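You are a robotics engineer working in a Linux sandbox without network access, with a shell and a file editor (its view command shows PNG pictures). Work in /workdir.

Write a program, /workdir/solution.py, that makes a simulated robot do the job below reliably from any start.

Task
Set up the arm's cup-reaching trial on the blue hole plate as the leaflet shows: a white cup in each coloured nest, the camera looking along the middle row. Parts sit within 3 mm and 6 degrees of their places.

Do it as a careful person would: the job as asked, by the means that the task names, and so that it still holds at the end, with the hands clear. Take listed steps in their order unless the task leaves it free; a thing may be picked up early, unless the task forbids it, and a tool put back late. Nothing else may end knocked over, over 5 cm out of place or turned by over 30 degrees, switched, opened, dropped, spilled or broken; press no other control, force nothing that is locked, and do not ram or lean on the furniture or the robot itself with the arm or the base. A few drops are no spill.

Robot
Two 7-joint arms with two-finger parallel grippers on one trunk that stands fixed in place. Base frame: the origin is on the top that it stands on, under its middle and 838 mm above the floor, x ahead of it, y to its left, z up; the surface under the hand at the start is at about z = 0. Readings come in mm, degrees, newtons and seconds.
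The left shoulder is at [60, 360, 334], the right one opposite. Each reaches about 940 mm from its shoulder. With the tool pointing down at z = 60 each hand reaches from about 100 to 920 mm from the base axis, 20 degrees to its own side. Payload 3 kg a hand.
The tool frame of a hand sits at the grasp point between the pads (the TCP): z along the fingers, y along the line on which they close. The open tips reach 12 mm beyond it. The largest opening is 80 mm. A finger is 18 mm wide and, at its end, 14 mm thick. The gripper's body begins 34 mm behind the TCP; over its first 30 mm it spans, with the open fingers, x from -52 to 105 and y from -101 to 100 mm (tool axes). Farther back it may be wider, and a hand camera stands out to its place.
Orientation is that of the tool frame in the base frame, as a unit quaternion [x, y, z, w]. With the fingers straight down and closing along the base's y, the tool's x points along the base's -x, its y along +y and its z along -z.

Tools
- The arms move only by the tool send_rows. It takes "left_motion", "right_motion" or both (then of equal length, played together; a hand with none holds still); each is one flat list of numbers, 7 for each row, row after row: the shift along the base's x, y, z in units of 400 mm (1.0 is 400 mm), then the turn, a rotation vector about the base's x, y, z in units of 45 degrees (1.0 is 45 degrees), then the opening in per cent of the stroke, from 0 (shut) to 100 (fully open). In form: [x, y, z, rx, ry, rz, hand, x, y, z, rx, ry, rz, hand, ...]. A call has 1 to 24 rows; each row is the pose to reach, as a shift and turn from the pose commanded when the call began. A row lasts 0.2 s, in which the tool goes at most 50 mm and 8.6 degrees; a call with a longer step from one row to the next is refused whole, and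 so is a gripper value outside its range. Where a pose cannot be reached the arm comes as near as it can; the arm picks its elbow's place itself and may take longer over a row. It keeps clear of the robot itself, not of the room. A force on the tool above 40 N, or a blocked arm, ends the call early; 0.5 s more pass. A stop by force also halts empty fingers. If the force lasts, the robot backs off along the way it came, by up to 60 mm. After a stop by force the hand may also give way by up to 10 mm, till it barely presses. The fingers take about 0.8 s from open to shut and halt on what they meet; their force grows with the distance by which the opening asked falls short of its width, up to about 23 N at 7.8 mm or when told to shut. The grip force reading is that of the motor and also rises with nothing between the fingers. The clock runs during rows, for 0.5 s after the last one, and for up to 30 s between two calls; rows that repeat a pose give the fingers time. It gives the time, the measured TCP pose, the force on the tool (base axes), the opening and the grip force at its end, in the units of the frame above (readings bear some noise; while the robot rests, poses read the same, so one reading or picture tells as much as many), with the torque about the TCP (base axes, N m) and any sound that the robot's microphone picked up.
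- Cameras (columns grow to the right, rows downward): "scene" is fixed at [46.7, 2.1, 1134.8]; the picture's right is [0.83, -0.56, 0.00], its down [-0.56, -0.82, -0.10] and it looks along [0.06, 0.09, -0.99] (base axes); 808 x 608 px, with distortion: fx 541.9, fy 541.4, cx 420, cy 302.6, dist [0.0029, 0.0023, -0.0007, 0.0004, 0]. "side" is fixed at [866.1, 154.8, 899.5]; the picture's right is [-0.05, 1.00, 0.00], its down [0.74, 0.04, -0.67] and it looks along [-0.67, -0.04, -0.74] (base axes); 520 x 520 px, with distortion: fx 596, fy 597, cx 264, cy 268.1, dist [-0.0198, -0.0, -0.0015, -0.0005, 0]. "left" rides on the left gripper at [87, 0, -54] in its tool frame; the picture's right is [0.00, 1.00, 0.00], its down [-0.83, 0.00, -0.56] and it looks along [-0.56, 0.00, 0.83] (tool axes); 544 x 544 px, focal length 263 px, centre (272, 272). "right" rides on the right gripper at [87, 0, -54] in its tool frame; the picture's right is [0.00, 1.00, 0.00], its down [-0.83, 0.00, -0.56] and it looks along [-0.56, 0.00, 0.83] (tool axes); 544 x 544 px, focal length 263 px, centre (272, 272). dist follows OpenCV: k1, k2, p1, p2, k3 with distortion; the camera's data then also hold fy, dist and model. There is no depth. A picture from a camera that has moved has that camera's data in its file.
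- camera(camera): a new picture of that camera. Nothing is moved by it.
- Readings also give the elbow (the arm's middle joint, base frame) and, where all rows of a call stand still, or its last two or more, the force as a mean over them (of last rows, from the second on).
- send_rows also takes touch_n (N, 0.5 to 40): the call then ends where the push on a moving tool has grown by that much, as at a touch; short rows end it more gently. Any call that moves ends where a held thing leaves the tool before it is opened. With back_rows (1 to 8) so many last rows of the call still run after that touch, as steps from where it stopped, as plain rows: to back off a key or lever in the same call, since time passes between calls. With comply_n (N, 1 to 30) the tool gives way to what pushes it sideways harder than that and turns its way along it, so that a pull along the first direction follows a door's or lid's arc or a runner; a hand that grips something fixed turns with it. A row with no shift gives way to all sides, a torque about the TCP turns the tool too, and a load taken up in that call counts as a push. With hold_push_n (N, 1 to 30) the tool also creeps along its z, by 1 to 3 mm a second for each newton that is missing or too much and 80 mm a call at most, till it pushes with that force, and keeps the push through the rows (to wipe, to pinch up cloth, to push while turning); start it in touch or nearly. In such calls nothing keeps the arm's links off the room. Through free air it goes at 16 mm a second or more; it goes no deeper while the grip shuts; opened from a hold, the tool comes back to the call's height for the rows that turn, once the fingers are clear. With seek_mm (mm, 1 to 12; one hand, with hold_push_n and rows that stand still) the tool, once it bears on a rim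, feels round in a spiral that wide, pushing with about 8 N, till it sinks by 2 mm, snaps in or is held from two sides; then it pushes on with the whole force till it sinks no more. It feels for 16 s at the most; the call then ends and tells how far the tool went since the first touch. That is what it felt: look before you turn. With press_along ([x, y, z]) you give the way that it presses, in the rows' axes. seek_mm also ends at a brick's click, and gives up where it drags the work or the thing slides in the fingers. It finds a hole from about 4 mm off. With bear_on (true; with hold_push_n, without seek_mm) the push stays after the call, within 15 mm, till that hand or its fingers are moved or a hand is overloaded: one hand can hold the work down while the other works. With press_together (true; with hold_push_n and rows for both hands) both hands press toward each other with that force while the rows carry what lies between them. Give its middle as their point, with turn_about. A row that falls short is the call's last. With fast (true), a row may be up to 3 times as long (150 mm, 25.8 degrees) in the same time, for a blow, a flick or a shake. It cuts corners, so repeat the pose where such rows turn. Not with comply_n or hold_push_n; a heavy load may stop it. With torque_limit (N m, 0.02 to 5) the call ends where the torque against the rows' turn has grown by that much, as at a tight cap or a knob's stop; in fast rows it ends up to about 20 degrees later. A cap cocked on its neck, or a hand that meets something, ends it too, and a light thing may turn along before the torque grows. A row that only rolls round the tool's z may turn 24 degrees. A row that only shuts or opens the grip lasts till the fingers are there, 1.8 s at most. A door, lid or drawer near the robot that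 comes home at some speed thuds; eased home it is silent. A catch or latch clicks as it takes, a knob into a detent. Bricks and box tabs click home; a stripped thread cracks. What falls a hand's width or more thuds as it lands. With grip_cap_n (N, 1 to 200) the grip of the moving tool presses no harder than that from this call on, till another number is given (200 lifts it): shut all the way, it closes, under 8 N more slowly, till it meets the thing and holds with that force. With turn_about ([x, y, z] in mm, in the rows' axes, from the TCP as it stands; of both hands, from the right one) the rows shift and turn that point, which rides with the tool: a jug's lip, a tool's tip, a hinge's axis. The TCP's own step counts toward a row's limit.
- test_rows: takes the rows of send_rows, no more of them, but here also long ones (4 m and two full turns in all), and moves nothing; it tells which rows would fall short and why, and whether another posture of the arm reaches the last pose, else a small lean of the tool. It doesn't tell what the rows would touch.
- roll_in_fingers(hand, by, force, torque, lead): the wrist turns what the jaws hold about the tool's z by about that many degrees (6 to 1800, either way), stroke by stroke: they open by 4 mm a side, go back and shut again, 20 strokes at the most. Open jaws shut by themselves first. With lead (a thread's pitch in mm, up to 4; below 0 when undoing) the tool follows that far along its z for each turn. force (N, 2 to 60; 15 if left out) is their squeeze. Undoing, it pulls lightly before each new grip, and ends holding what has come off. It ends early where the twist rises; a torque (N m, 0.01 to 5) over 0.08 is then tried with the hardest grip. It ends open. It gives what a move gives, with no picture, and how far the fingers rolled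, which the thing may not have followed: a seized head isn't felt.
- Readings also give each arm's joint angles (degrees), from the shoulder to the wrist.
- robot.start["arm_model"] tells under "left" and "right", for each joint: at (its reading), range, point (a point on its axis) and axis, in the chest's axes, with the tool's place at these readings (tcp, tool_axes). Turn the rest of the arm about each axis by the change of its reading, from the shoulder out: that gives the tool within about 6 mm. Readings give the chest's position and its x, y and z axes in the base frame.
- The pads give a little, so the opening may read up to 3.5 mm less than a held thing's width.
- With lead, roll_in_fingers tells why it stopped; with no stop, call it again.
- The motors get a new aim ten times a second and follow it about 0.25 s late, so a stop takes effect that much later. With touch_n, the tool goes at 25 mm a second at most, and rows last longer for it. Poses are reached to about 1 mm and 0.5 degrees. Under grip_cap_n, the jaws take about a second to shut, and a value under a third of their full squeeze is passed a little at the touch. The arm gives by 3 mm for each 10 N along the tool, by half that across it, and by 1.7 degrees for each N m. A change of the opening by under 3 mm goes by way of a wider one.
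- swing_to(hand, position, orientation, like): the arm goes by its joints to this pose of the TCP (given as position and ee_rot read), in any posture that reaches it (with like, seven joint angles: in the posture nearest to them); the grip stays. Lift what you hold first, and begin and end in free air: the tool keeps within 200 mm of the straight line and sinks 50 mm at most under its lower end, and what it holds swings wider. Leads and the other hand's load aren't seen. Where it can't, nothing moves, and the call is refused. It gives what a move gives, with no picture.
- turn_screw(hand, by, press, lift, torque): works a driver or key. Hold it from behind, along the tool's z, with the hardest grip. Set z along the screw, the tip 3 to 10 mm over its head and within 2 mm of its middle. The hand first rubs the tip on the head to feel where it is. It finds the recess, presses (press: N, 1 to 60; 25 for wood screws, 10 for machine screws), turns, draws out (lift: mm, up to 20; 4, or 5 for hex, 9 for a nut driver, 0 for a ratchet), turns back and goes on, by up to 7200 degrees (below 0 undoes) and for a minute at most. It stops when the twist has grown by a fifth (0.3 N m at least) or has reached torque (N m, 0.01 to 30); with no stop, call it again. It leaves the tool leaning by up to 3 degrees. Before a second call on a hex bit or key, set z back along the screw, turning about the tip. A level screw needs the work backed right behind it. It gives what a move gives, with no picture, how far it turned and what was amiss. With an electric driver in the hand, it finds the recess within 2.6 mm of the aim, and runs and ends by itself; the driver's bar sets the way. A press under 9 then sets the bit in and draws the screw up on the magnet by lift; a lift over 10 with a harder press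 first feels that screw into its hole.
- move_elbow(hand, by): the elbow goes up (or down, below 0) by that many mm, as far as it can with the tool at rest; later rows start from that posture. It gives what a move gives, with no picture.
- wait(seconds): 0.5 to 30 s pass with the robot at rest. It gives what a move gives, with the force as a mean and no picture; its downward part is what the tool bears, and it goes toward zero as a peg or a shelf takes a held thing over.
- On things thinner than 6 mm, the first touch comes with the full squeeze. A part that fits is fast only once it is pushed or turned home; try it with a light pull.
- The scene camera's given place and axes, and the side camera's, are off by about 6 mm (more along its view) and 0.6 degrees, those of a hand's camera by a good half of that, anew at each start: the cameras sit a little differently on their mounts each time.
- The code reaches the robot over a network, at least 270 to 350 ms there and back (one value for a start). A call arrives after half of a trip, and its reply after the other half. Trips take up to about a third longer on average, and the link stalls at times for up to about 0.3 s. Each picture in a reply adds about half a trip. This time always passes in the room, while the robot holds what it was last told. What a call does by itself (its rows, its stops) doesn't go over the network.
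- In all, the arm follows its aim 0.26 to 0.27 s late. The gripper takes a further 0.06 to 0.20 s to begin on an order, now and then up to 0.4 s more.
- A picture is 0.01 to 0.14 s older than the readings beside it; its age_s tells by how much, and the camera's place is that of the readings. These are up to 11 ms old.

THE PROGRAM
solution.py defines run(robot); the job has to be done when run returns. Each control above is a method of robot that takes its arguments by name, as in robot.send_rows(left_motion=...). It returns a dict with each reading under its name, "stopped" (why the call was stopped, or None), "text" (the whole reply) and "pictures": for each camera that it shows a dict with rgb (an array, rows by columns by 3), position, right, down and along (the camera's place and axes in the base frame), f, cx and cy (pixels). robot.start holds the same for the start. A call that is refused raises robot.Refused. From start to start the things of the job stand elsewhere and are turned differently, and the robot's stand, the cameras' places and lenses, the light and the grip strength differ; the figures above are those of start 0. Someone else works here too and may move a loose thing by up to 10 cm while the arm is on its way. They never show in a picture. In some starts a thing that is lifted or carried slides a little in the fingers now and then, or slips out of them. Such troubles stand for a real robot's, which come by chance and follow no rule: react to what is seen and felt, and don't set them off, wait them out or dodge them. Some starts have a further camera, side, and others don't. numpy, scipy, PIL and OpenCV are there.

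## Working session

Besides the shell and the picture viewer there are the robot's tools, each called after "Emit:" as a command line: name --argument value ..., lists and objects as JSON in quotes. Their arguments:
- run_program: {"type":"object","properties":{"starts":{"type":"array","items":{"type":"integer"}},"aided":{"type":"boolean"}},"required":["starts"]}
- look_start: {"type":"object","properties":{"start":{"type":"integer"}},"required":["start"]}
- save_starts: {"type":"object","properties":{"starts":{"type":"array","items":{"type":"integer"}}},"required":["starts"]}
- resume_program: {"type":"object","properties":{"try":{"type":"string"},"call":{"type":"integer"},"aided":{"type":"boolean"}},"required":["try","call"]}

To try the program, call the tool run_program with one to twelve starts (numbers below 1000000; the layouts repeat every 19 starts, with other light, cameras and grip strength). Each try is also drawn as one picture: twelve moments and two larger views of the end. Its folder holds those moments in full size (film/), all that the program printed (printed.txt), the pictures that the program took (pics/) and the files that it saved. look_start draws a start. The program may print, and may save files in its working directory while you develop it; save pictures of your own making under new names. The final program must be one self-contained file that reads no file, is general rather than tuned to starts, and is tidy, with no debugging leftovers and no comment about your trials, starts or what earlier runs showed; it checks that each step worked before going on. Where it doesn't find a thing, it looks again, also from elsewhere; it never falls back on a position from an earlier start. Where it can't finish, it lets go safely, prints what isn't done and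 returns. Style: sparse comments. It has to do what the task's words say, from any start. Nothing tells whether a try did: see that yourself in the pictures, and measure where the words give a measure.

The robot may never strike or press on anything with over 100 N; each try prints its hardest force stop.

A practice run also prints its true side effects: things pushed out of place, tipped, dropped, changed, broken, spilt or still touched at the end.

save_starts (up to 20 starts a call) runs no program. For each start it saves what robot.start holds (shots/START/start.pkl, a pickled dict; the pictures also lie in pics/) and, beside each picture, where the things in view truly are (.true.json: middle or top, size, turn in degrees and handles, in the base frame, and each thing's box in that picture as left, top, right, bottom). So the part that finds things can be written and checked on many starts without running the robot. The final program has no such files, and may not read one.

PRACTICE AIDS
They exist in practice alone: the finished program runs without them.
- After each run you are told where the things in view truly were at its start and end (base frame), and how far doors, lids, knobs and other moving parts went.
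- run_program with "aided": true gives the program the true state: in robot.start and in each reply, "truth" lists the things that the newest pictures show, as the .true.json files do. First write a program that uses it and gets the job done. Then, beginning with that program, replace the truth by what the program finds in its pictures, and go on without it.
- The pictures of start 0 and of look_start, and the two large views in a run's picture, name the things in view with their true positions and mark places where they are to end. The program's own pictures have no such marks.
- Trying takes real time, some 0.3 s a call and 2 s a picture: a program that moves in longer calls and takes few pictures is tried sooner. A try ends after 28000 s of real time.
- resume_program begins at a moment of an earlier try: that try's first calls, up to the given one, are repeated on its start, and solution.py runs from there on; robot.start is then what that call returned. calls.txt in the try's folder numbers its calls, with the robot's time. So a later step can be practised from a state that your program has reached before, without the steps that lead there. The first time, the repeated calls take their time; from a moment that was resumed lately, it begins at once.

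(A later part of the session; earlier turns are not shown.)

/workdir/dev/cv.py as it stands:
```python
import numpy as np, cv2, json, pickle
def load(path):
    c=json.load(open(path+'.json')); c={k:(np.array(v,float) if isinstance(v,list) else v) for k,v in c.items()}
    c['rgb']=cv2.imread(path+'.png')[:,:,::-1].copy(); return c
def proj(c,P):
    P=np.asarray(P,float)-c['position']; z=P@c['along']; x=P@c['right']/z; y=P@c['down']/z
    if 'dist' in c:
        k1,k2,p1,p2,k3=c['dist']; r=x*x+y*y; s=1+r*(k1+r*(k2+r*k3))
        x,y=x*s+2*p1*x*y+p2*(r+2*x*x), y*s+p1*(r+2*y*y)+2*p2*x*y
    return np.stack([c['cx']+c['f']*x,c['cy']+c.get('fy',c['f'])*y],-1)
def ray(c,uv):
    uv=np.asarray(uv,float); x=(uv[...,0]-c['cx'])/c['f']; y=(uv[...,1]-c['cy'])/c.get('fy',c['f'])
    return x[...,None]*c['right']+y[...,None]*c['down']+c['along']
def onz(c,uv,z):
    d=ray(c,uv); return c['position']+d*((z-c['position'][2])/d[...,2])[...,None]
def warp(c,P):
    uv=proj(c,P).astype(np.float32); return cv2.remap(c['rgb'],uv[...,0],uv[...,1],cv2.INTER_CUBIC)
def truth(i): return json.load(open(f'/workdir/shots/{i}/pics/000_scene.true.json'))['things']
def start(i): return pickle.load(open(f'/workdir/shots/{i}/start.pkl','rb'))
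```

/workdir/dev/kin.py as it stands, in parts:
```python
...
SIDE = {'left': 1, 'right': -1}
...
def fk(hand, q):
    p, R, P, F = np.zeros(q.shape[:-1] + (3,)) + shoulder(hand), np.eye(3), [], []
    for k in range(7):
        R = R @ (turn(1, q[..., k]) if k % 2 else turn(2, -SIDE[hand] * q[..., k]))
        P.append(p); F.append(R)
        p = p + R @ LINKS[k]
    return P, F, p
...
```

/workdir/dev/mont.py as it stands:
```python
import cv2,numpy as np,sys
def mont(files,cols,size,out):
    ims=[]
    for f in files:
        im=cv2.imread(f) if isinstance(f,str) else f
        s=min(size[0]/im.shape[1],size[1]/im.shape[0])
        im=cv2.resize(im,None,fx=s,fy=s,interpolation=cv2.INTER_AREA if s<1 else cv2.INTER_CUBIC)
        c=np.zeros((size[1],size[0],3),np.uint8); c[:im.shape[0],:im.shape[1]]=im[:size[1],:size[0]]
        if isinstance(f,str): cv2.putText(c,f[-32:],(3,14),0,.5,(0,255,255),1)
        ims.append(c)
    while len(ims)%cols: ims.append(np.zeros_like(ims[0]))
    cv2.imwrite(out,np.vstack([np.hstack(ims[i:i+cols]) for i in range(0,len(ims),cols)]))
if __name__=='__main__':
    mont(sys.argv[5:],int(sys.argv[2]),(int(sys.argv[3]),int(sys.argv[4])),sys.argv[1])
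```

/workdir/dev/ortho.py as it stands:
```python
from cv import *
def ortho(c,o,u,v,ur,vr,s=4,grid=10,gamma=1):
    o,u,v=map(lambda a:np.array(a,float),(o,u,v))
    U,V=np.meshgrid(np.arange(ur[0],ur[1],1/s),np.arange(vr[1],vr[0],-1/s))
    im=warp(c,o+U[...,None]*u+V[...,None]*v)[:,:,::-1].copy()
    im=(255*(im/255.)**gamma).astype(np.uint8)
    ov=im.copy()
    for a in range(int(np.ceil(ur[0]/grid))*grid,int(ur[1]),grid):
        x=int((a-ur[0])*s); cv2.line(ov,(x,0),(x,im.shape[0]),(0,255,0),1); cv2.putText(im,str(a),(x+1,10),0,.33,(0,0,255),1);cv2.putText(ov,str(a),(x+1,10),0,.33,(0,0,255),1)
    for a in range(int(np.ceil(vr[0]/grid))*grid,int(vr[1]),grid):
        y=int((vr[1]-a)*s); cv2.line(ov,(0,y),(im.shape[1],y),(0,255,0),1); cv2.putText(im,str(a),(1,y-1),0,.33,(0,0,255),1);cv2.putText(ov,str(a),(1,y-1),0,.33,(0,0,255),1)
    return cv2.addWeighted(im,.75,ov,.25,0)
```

Emit:
run_program --starts '[0]' --aided true

```text
start 0: the program ran to its end; ended at 96 s after 44 calls; force stops 0; side effects: trial camera is still touched; picture: runs/006_start0/film.png
truly, at the start (base frame, mm): short post middle [416.0, 66.0, 22.0], turned -50.0 degrees; red cup nest middle [298.0, 400.0, 15.0], turned 6.0 degrees; white trial cup middle [138.0, 195.0, 25.0], turned 92.0 degrees; medium post middle [176.0, -25.0, 13.0], turned -91.0 degrees; yellow cup nest middle [406.0, -42.0, 14.0], turned -82.0 degrees; white trial cup middle [452.0, 385.0, 25.0], turned 59.0 degrees; tall post middle [21.0, -126.0, 47.0], turned 143.0 degrees; green cup nest middle [100.0, 11.0, 15.0], turned 111.0 degrees; white trial cup middle [437.0, 149.0, 25.0], turned -3.0 degrees; camera mast middle [415.0, -165.0, 69.0], turned -90.0 degrees; white trial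 camera middle [337.0, 221.0, 39.0], turned -121.0 degrees; leaflet middle [613.0, 21.0, 133.0], turned -83.0 degrees
truly, at the end (base frame, mm): short post middle [416.0, 66.0, 22.0], turned -50.0 degrees; red cup nest middle [298.0, 400.0, 15.0], turned 6.0 degrees; white trial cup middle [138.0, 195.0, 25.0], turned 92.0 degrees; medium post middle [176.0, -25.0, 13.0], turned -91.0 degrees; yellow cup nest middle [406.0, -42.0, 14.0], turned -82.0 degrees; white trial cup middle [452.0, 385.0, 25.0], turned 59.0 degrees; tall post middle [21.0, -126.0, 47.0], turned 143.0 degrees; green cup nest middle [100.0, 11.0, 15.0], turned 111.0 degrees; white trial cup middle [437.0, 149.0, 25.0], turned -3.0 degrees; camera mast middle [415.0, -165.0, 69.0], turned -90.0 degrees; white trial camera middle [448.0, 150.0, 282.0], turned 135.0 degrees; leaflet middle [613.0, 21.0, 133.0], turned -83.0 degrees
8, 300.9] [144.5, -16.4, -78.6, 126.2, -18.9, 58.6, 76.6] []
go [ 400. -200.  300.] 42.2 None [400.1, -199.2, 299.8] [90.3, -55.1, -58.0, 148.3, -46.0, 74.9, 62.8] []
go [300. 100. 300.] 45.9 None [299.6, 100.2, 300.5] [144.4, -16.3, -78.6, 126.3, -18.8, 58.5, 76.4] []
go [ 400. -200.  300.] 49.6 None [399.6, -200.7, 300.7] [90.0, -55.4, -57.8, 148.4, -46.0, 75.2, 62.7] []
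swing [ 300. -100.  250.] [  42.8  -28.     4.8  159.8    3.    48.2 -195. ] 56.6 None [300.4, -99.8, 250.0] [43.3, -28.0, 4.2, 159.7, 2.7, 48.1, -194.6] []
     {'stopped': None, 'time': 56.6, 'pictures': {}}
swing [ 300. -100.  250.] [ 33.1 -28.8  15.1 159.7   9.6  48.7 -80. ] 60.4 None [299.9, -100.0, 249.9] [33.6, -28.7, 14.6, 159.6, 9.3, 48.8, -79.7] []
     {'stopped': None, 'time': 60.4, 'pictures': {}}
go [ 300. -100.  200.] 61.9 None [300.2, -100.3, 201.3] [33.3, -21.7, 15.5, 162.6, 9.2, 38.9, -79.4] []
swing [ 479.6 -512.7  398.3] [-20. -20.   0. 130.   0.  70.   0.] 64.9 None [479.3, -513.1, 398.3] [-18.9, -19.9, -0.9, 129.9, -0.4, 70.2, 0.4] []
     {'stopped': None, 'time': 64.9, 'pictures': {}}
go [450. 330. 300.] 66.1 None [449.0, 328.6, 301.0] [2.6, -25.6, 2.0, 149.6, 1.0, 56.0, 3.8] []
go [337. 221. 200.] 68.6 None [336.9, 220.6, 199.4] [14.9, -30.8, 14.5, 170.1, 11.3, 40.4, 18.8] []
{'name': 'white trial camera', 'centre': [337.0, 221.0, 39.0], 'size': [46.0, 52.0, 77.0], 'yaw': -121.0, 'tilt': 0, 'foot_top_z': [0.0, 77.0]}
go [337. 221. 150.] 70.7 None [336.7, 220.9, 149.5] [19.7, -19.7, 8.8, 172.0, 6.6, 27.8, -8.8] []
go [337. 221.  56.] 73.1 None [337.1, 222.7, 55.4] [17.7, 5.8, 6.3, 170.3, -7.6, 4.2, 0.8] []
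go [337. 221.  56.] 75.2 None [337.0, 223.0, 55.7] [17.5, 5.7, 6.5, 170.4, -7.5, 4.1, 0.6] []
wait 76.5 None [337.0, 223.1, 55.7] [17.5, 5.7, 6.5, 170.4, -7.5, 4.1, 0.6] []
40.4
go [337. 221. 200.] 79.2 None [335.7, 221.4, 199.4] [18.1, -30.6, 10.6, 170.3, 8.5, 40.4, -10.1] []
go [450. 150. 300.] 81.6 None [451.5, 148.9, 299.9] [9.7, -16.2, 18.0, 140.4, 5.9, 55.3, 23.3] []
swing [450.  30. 295.] [-55.   39.1  98.5 143.3  34.6   8.9 -90. ] 86.0 None [450.1, 30.1, 295.4] [-54.9, 40.3, 98.1, 143.8, 30.7, 8.1, -87.3] []
     {'stopped': None, 'time': 86.0, 'pictures': {}}
go [450. 150. 300.] 89.3 None [450.3, 150.0, 300.1] [15.4, -16.0, 12.5, 140.7, 4.1, 55.2, -20.1] []
go [450. 150. 300.] 92.6 None [449.8, 150.2, 299.9] [21.0, -15.9, 7.2, 140.9, 2.1, 55.1, -63.5] []
go [450. 150. 300.] 95.8 None [449.3, 150.6, 300.4] [26.4, -16.0, 1.8, 141.1, 0.6, 54.9, -107.1] []
```

```bash
cd /workdir; cut -c1-250 runs/006_start0/printed.txt | head -32
```

```text
go [600. -75. 400.] 1.9 None [600.6, -75.5, 401.8] [21.5, 9.0, 6.8, 96.7, -1.1, 74.3, 28.5] []
go [ 400. -100.  350.] 4.6 None [400.9, -100.0, 350.8] [25.4, -21.9, 11.0, 138.4, 4.6, 63.1, 33.6] []
swing [ 400. -100.  300.] [-37.9 -51.6  66.  139.7  48.   74.5   0. ] 7.4 None [399.9, -99.6, 299.6] [-35.8, -48.2, 65.1, 140.1, 45.5, 72.1, 1.8] []
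     {'stopped': None, 'time': 7.4, 'pictures': {}}
wait 10.3 None [399.9, -99.6, 299.8] [-35.7, -48.2, 65.1, 140.1, 45.5, 72.0, 1.8] []
rows {} 13.1 None [399.9, -99.6, 299.8] [-35.7, -48.2, 65.1, 140.1, 45.5, 72.0, 1.8] []
go [ 400. -100.  250.] 14.6 None [399.8, -100.0, 250.7] [-38.0, -46.3, 71.9, 143.4, 49.5, 65.2, 0.5] []
go [ 400. -100.  300.] 16.0 None [401.4, -99.8, 300.6] [-36.0, -48.1, 65.1, 139.9, 45.4, 72.0, 1.8] []
go [ 400. -100.  250.] 17.5 None [399.6, -99.8, 249.6] [-38.0, -46.3, 72.1, 143.5, 49.6, 65.0, 0.5] []
go [ 400. -100.  300.] 19.0 None [399.2, -98.7, 300.9] [-35.6, -48.3, 65.0, 140.0, 45.5, 72.2, 1.9] []
go [300. -50. 300.] 20.8 None [300.4, -51.3, 300.3] [-18.6, -57.9, 61.6, 145.5, 49.8, 77.8, 11.9] []
go [300. -50. 300.] 24.1 None [299.5, -49.8, 301.0] [-10.2, -47.5, 57.0, 146.5, 41.0, 69.8, -40.5] []
swing [ 400. -100.  300.] [109.7 -47.  -64.6 140.2 -44.3  71.1  72. ] 28.6 None [400.5, -99.9, 300.0] [106.3, -42.3, -62.7, 140.7, -40.2, 67.9, 68.8] []
     {'stopped': None, 'time': 28.6, 'pictures': {}}
go [ 400. -100.  250.] 30.0 None [397.7, -99.5, 248.8] [108.9, -39.2, -69.5, 144.6, -43.2, 59.8, 69.9] []
go [ 400. -100.  300.] 31.4 None [399.1, -100.7, 299.8] [105.9, -42.4, -62.4, 141.0, -40.2, 67.8, 68.9] []
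go [ 400. -100.  250.] 34.3 None [399.9, -99.5, 250.0] [108.8, -38.9, -69.5, 144.3, -42.8, 59.7, 69.5] []
go [ 400. -100.  300.] 35.7 None [399.0, -101.3, 299.6] [105.8, -42.6, -62.4, 141.1, -40.2, 67.8, 68.9] []
go [300. 100. 300.] 38.5 None [299.0, 100.8, 300.9] [144.5, -16.4, -78.6, 126.2, -18.9, 58.6, 76.6] []
go [ 400. -200.  300.] 42.2 None [400.1, -199.2, 299.8] [90.3, -55.1, -58.0, 148.3, -46.0, 74.9, 62.8] []
go [300. 100. 300.] 45.9 None [299.6, 100.2, 300.5] [144.4, -16.3, -78.6, 126.3, -18.8, 58.5, 76.4] []
go [ 400. -200.  300.] 49.6 None [399.6, -200.7, 300.7] [90.0, -55.4, -57.8, 148.4, -46.0, 75.2, 62.7] []
swing [ 300. -100.  250.] [  42.8  -28.     4.8  159.8    3.    48.2 -195. ] 56.6 None [300.4, -99.8, 250.0] [43.3, -28.0, 4.2, 159.7, 2.7, 48.1, -194.6] []
     {'stopped': None, 'time': 56.6, 'pictures': {}}
swing [ 300. -100.  250.] [ 33.1 -28.8  15.1 159.7   9.6  48.7 -80. ] 60.4 None [299.9, -100.0, 249.9] [33.6, -28.7, 14.6, 159.6, 9.3, 48.8, -79.7] []
     {'stopped': None, 'time': 60.4, 'pictures': {}}
go [ 300. -100.  200.] 61.9 None [300.2, -100.3, 201.3] [33.3, -21.7, 15.5, 162.6, 9.2, 38.9, -79.4] []
swing [ 479.6 -512.7  398.3] [-20. -20.   0. 130.   0.  70.   0.] 64.9 None [479.3, -513.1, 398.3] [-18.9, -19.9, -0.9, 129.9, -0.4, 70.2, 0.4] []
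     {'stopped': None, 'time': 64.9, 'pictures': {}}
go [450. 330. 300.] 66.1 None [449.0, 328.6, 301.0] [2.6, -25.6, 2.0, 149.6, 1.0, 56.0, 3.8] []
go [337. 221. 200.] 68.6 None [336.9, 220.6, 199.4] [14.9, -30.8, 14.5, 170.1, 11.3, 40.4, 18.8] []
{'name': 'white trial camera', 'centre': [337.0, 221.0, 39.0], 'size': [46.0, 52.0, 77.0], 'yaw': -121.0, 'tilt': 0, 'foot_top_z': [0.0, 77.0]}
```

```bash
cd /workdir; python3 - <<'E'
import sys,glob; sys.path.insert(0,'dev')
from kin import *; from ortho import *; from mont import mont
np.set_printoptions(suppress=True,precision=1,linewidth=150)
log=pickle.load(open('runs/006_start0/log.pkl','rb'))
def jac(h,q):
    P,F,p=fk(h,q); A=np.array([F[k][:,1] if k%2 else -SIDE[h]*F[k][:,2] for k in range(7)])
    return np.c_[np.cross(A,p-np.array(P)),A].T,p,F[6]
for a,b in zip(log,log[1:]):
    if a[0]!=b[0] or not b[1].startswith('go'): continue
    h=a[0]; q=np.radians(a[4]); p0=np.array(a[2]);p1=np.array(b[2]);R0=Rot.from_quat(a[3]);rv=(Rot.from_quat(b[3])*R0.inv()).as_rotvec()
    for t in list(np.linspace(0,1,40))+[1,1]:
        J,p,R=jac(h,q); e=np.r_[p0+(p1-p0)*t-p,(Rot.from_rotvec(rv*t)*R0*Rot.from_matrix(R).inv()).as_rotvec()]
        q=q+np.linalg.pinv(J)@e
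    print(np.degrees(q)-b[4],end=' ')
L=sorted(glob.glob('runs/006_start0/pics/*_right.png'))[1:]
ims=[ortho(load(f[:-4]),[450,150,244],[1,0,0],[0,0,1],(-36,36),(-10,90),s=5.5,grid=10) for f in L]
R=sorted(glob.glob('runs/006_start0/pics/*_left.png'))[1:]
mont([cv2.imread(f)[::-1,::-1][30:350,112:432].copy() for f in R],4,(396,396),'dev/m2.png')
cv2.imwrite('dev/m1.png',np.vstack([np.hstack(ims),cv2.imread('dev/m2.png')]))
E
```

```text
[ 0.5 -0.  -0.4  0.1 -0.3 -0.   0.2] [ 0.1  0.1 -0.   0.1 -0.  -0.1 -0. ] [ 0.  -0.   0.  -0.   0.1  0.  -0.1] [ 0.   0.1 -0.   0.  -0.   0.  -0. ] [ 0.  -0.  -0.  -0.  -0.1 -0.  -0. ] [-0.4 -0.6  0.1 -0.1  0.5  0.6 -0.4] [ 0.4  0.5 -0.3  0.  -0.5 -0.3  0.4] [-0.  -0.1  0.   0.  -0.1  0.   0.1] [ 0.  -0.1 -0.   0.  -0.  -0.   0. ] [ 0.1 -0.2 -0.1 -0.  -0.3  0.2  0.2] [-0.2  0.3  0.1  0.   0.2 -0.2 -0.2] [ 0.4 -0.4 -0.2 -0.  -0.5  0.1  0.3] [ 0.  -0.1 -0.  -0.   0.   0.1  0. ] [-0.1  0.   0.1  0.   0.  -0.1 -0. ] [-0. -0.  0.  0. -0.  0.  0.] [-0.1 -0.   0.2  0.   0.1  0.  -0.1] [-0.   0.   0.1 -0.  -0.   0.1  0.1] [-0.1 -0.   0.2 -0.  -0.   0.1  0.2] [ 0.2 -0.  -0.2 -0.  -0.3  0.   0.3] [-0.   0.   0.   0.   0.1 -0.1  0. ] [ 0.6 -0.  -0.8  0.  -0.6  0.   0.4] [-0.1  0.1  0.2 -0.  -0.   0.   0.1] [-0.2  0.   0.1 -0.  -0.  -0.   0. ] [-0.   0.   0.  -0.1  0.   0.   0. ] 
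```

View /workdir/dev/m1.png

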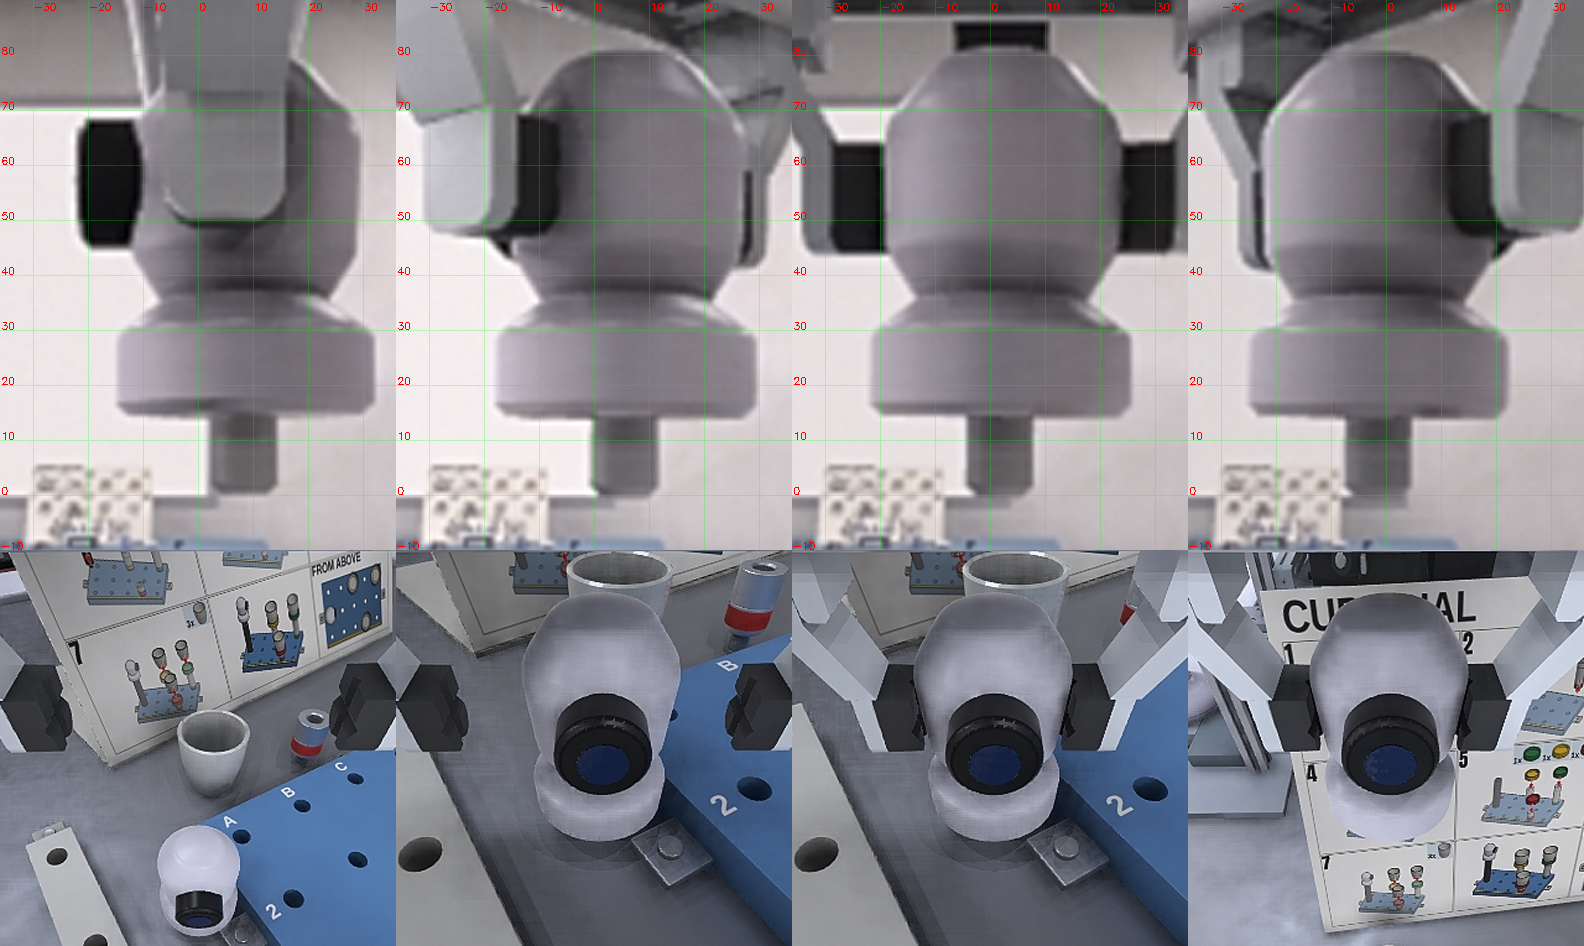

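```bash
cd /workdir
python3 - <<'E'
import sys,glob; sys.path.insert(0,'dev')
from ortho import *; from mont import mont
a=ortho(load('runs/004_start0/pics/010_left'),[0,0,0],[-1,0,0],[0,0,1],(-160,60),(-20,400),s=1.8,grid=20,gamma=.7)
b=ortho(load('runs/004_start0/pics/010_left'),[60,-360,0],[-1,0,0],[0,0,1],(-160,170),(-20,400),s=1.8,grid=20)
c=ortho(load('shots/5/pics/000_side'),[0,0,0],[-1,0,0],[0,0,1],(-160,170),(-20,400),s=1.8,grid=20,gamma=.7)
cv2.imwrite('dev/m1.png',np.hstack([a,b,c]))
ims=[ortho(start(i)['pictures']['scene'],[0,0,0],[0,-1,0],[1,0,0],(-600,600),(-200,1000),s=.44,grid=100) for i in (8,3,18)]
cv2.imwrite('dev/m2.png',np.hstack(ims))
E
```

```text
(no output)
```

View /workdir/dev/m1.png

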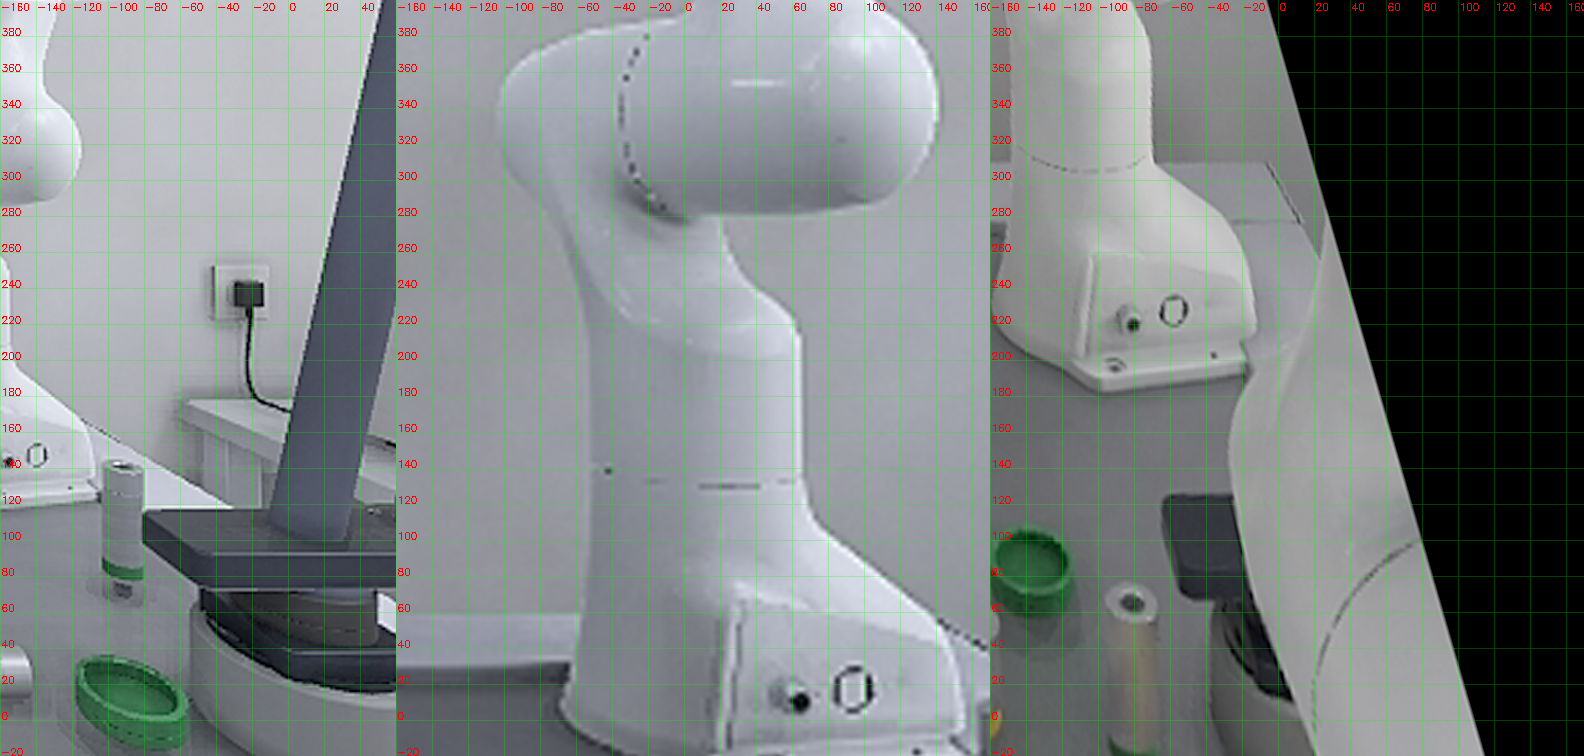

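View /workdir/dev/m2.png

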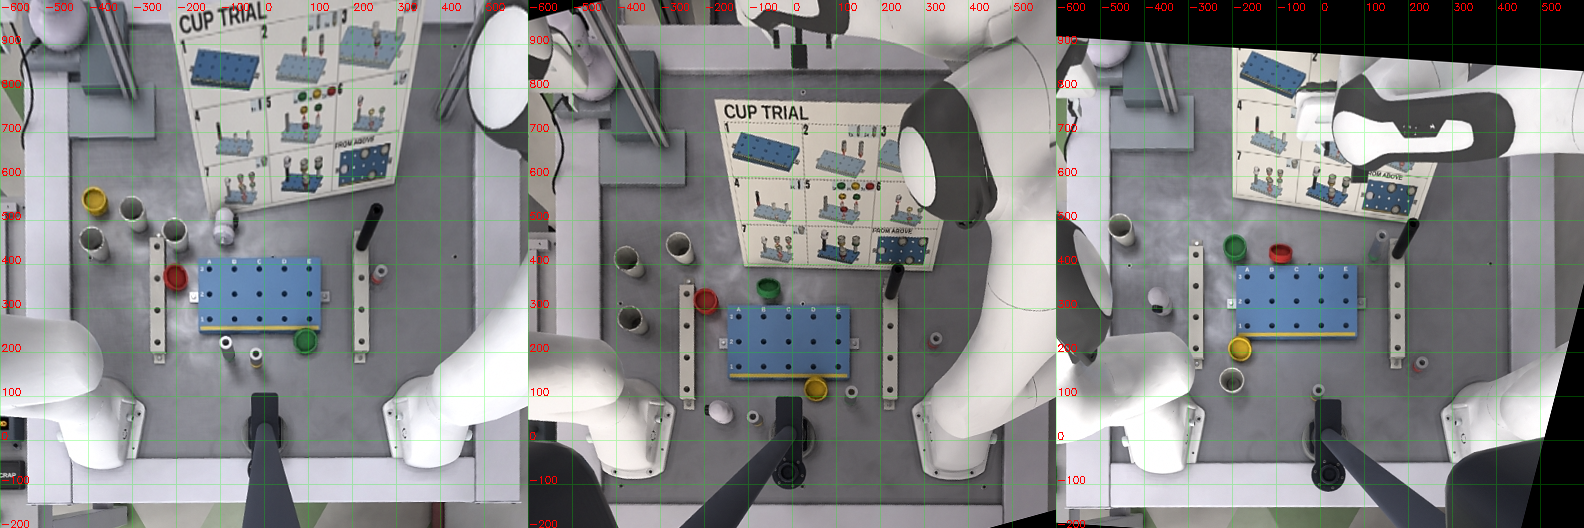

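```bash
cd /workdir
python3 dev/mont.py dev/m1.png 3 520 520 shots/{1,4,11,14,2,18}/pics/000_side.png
```

```text
(no output)
```

View /workdir/dev/m1.png

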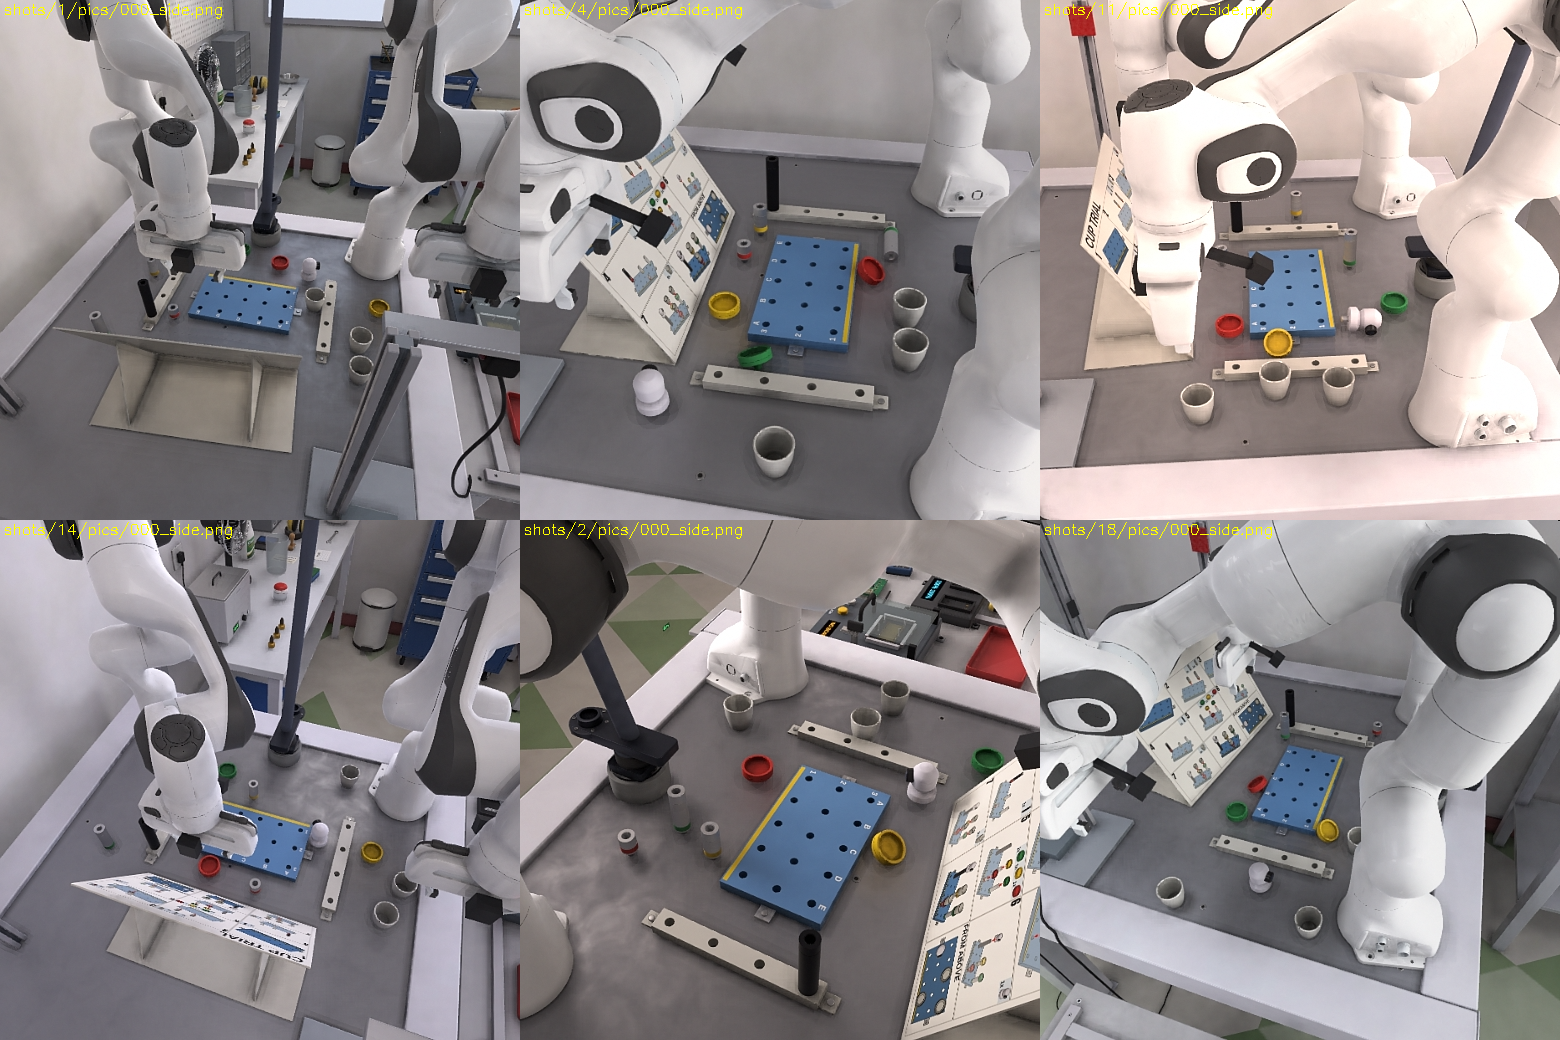

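```bash
cd /workdir; python3 - <<'E'
import sys,glob; sys.path.insert(0,'dev')
from ortho import *; from mont import mont
np.set_printoptions(suppress=True,precision=1,linewidth=150)
c=start(8)['pictures']['scene']; print(onz(c,[[632,582],[627,548]],-838))
def tri(o):
    A=np.zeros((3,3));b=np.zeros(3)
    for c,uv in o:
        d=ray(c,uv);d/=np.linalg.norm(d);M=np.eye(3)-np.outer(d,d);A+=M;b+=M@c['position']
    return np.linalg.solve(A,b)
a=load('runs/004_start0/pics/008_left');b=load('runs/004_start0/pics/010_left')
f=lambda x,y:[543-x*1.36,543-y*1.36]
print(tri([(a,f(364,216)),(b,f(348,221))]),tri([(a,f(77,136)),(b,f(95,155))]))
c=start(1)['pictures']['side']; print(onz(c,[[340,505],[10,408]],0))
c=load('runs/003_start0/pics/013_right')
a=ortho(c,[310,60,18],[0,-1,0],[1,0,0],(-260,260),(-170,170),s=3,grid=20); cv2.imwrite('dev/m1.png',a)
E
```

```text
[[-330.2 -758.6 -838. ]
 [-226.4 -761.2 -838. ]]
[-464.4 -635.3  155. ] [ 710.1 -312.6  438.2]
[[ 739.3  294.    -0. ]
 [ 711.9 -410.7    0. ]]
```

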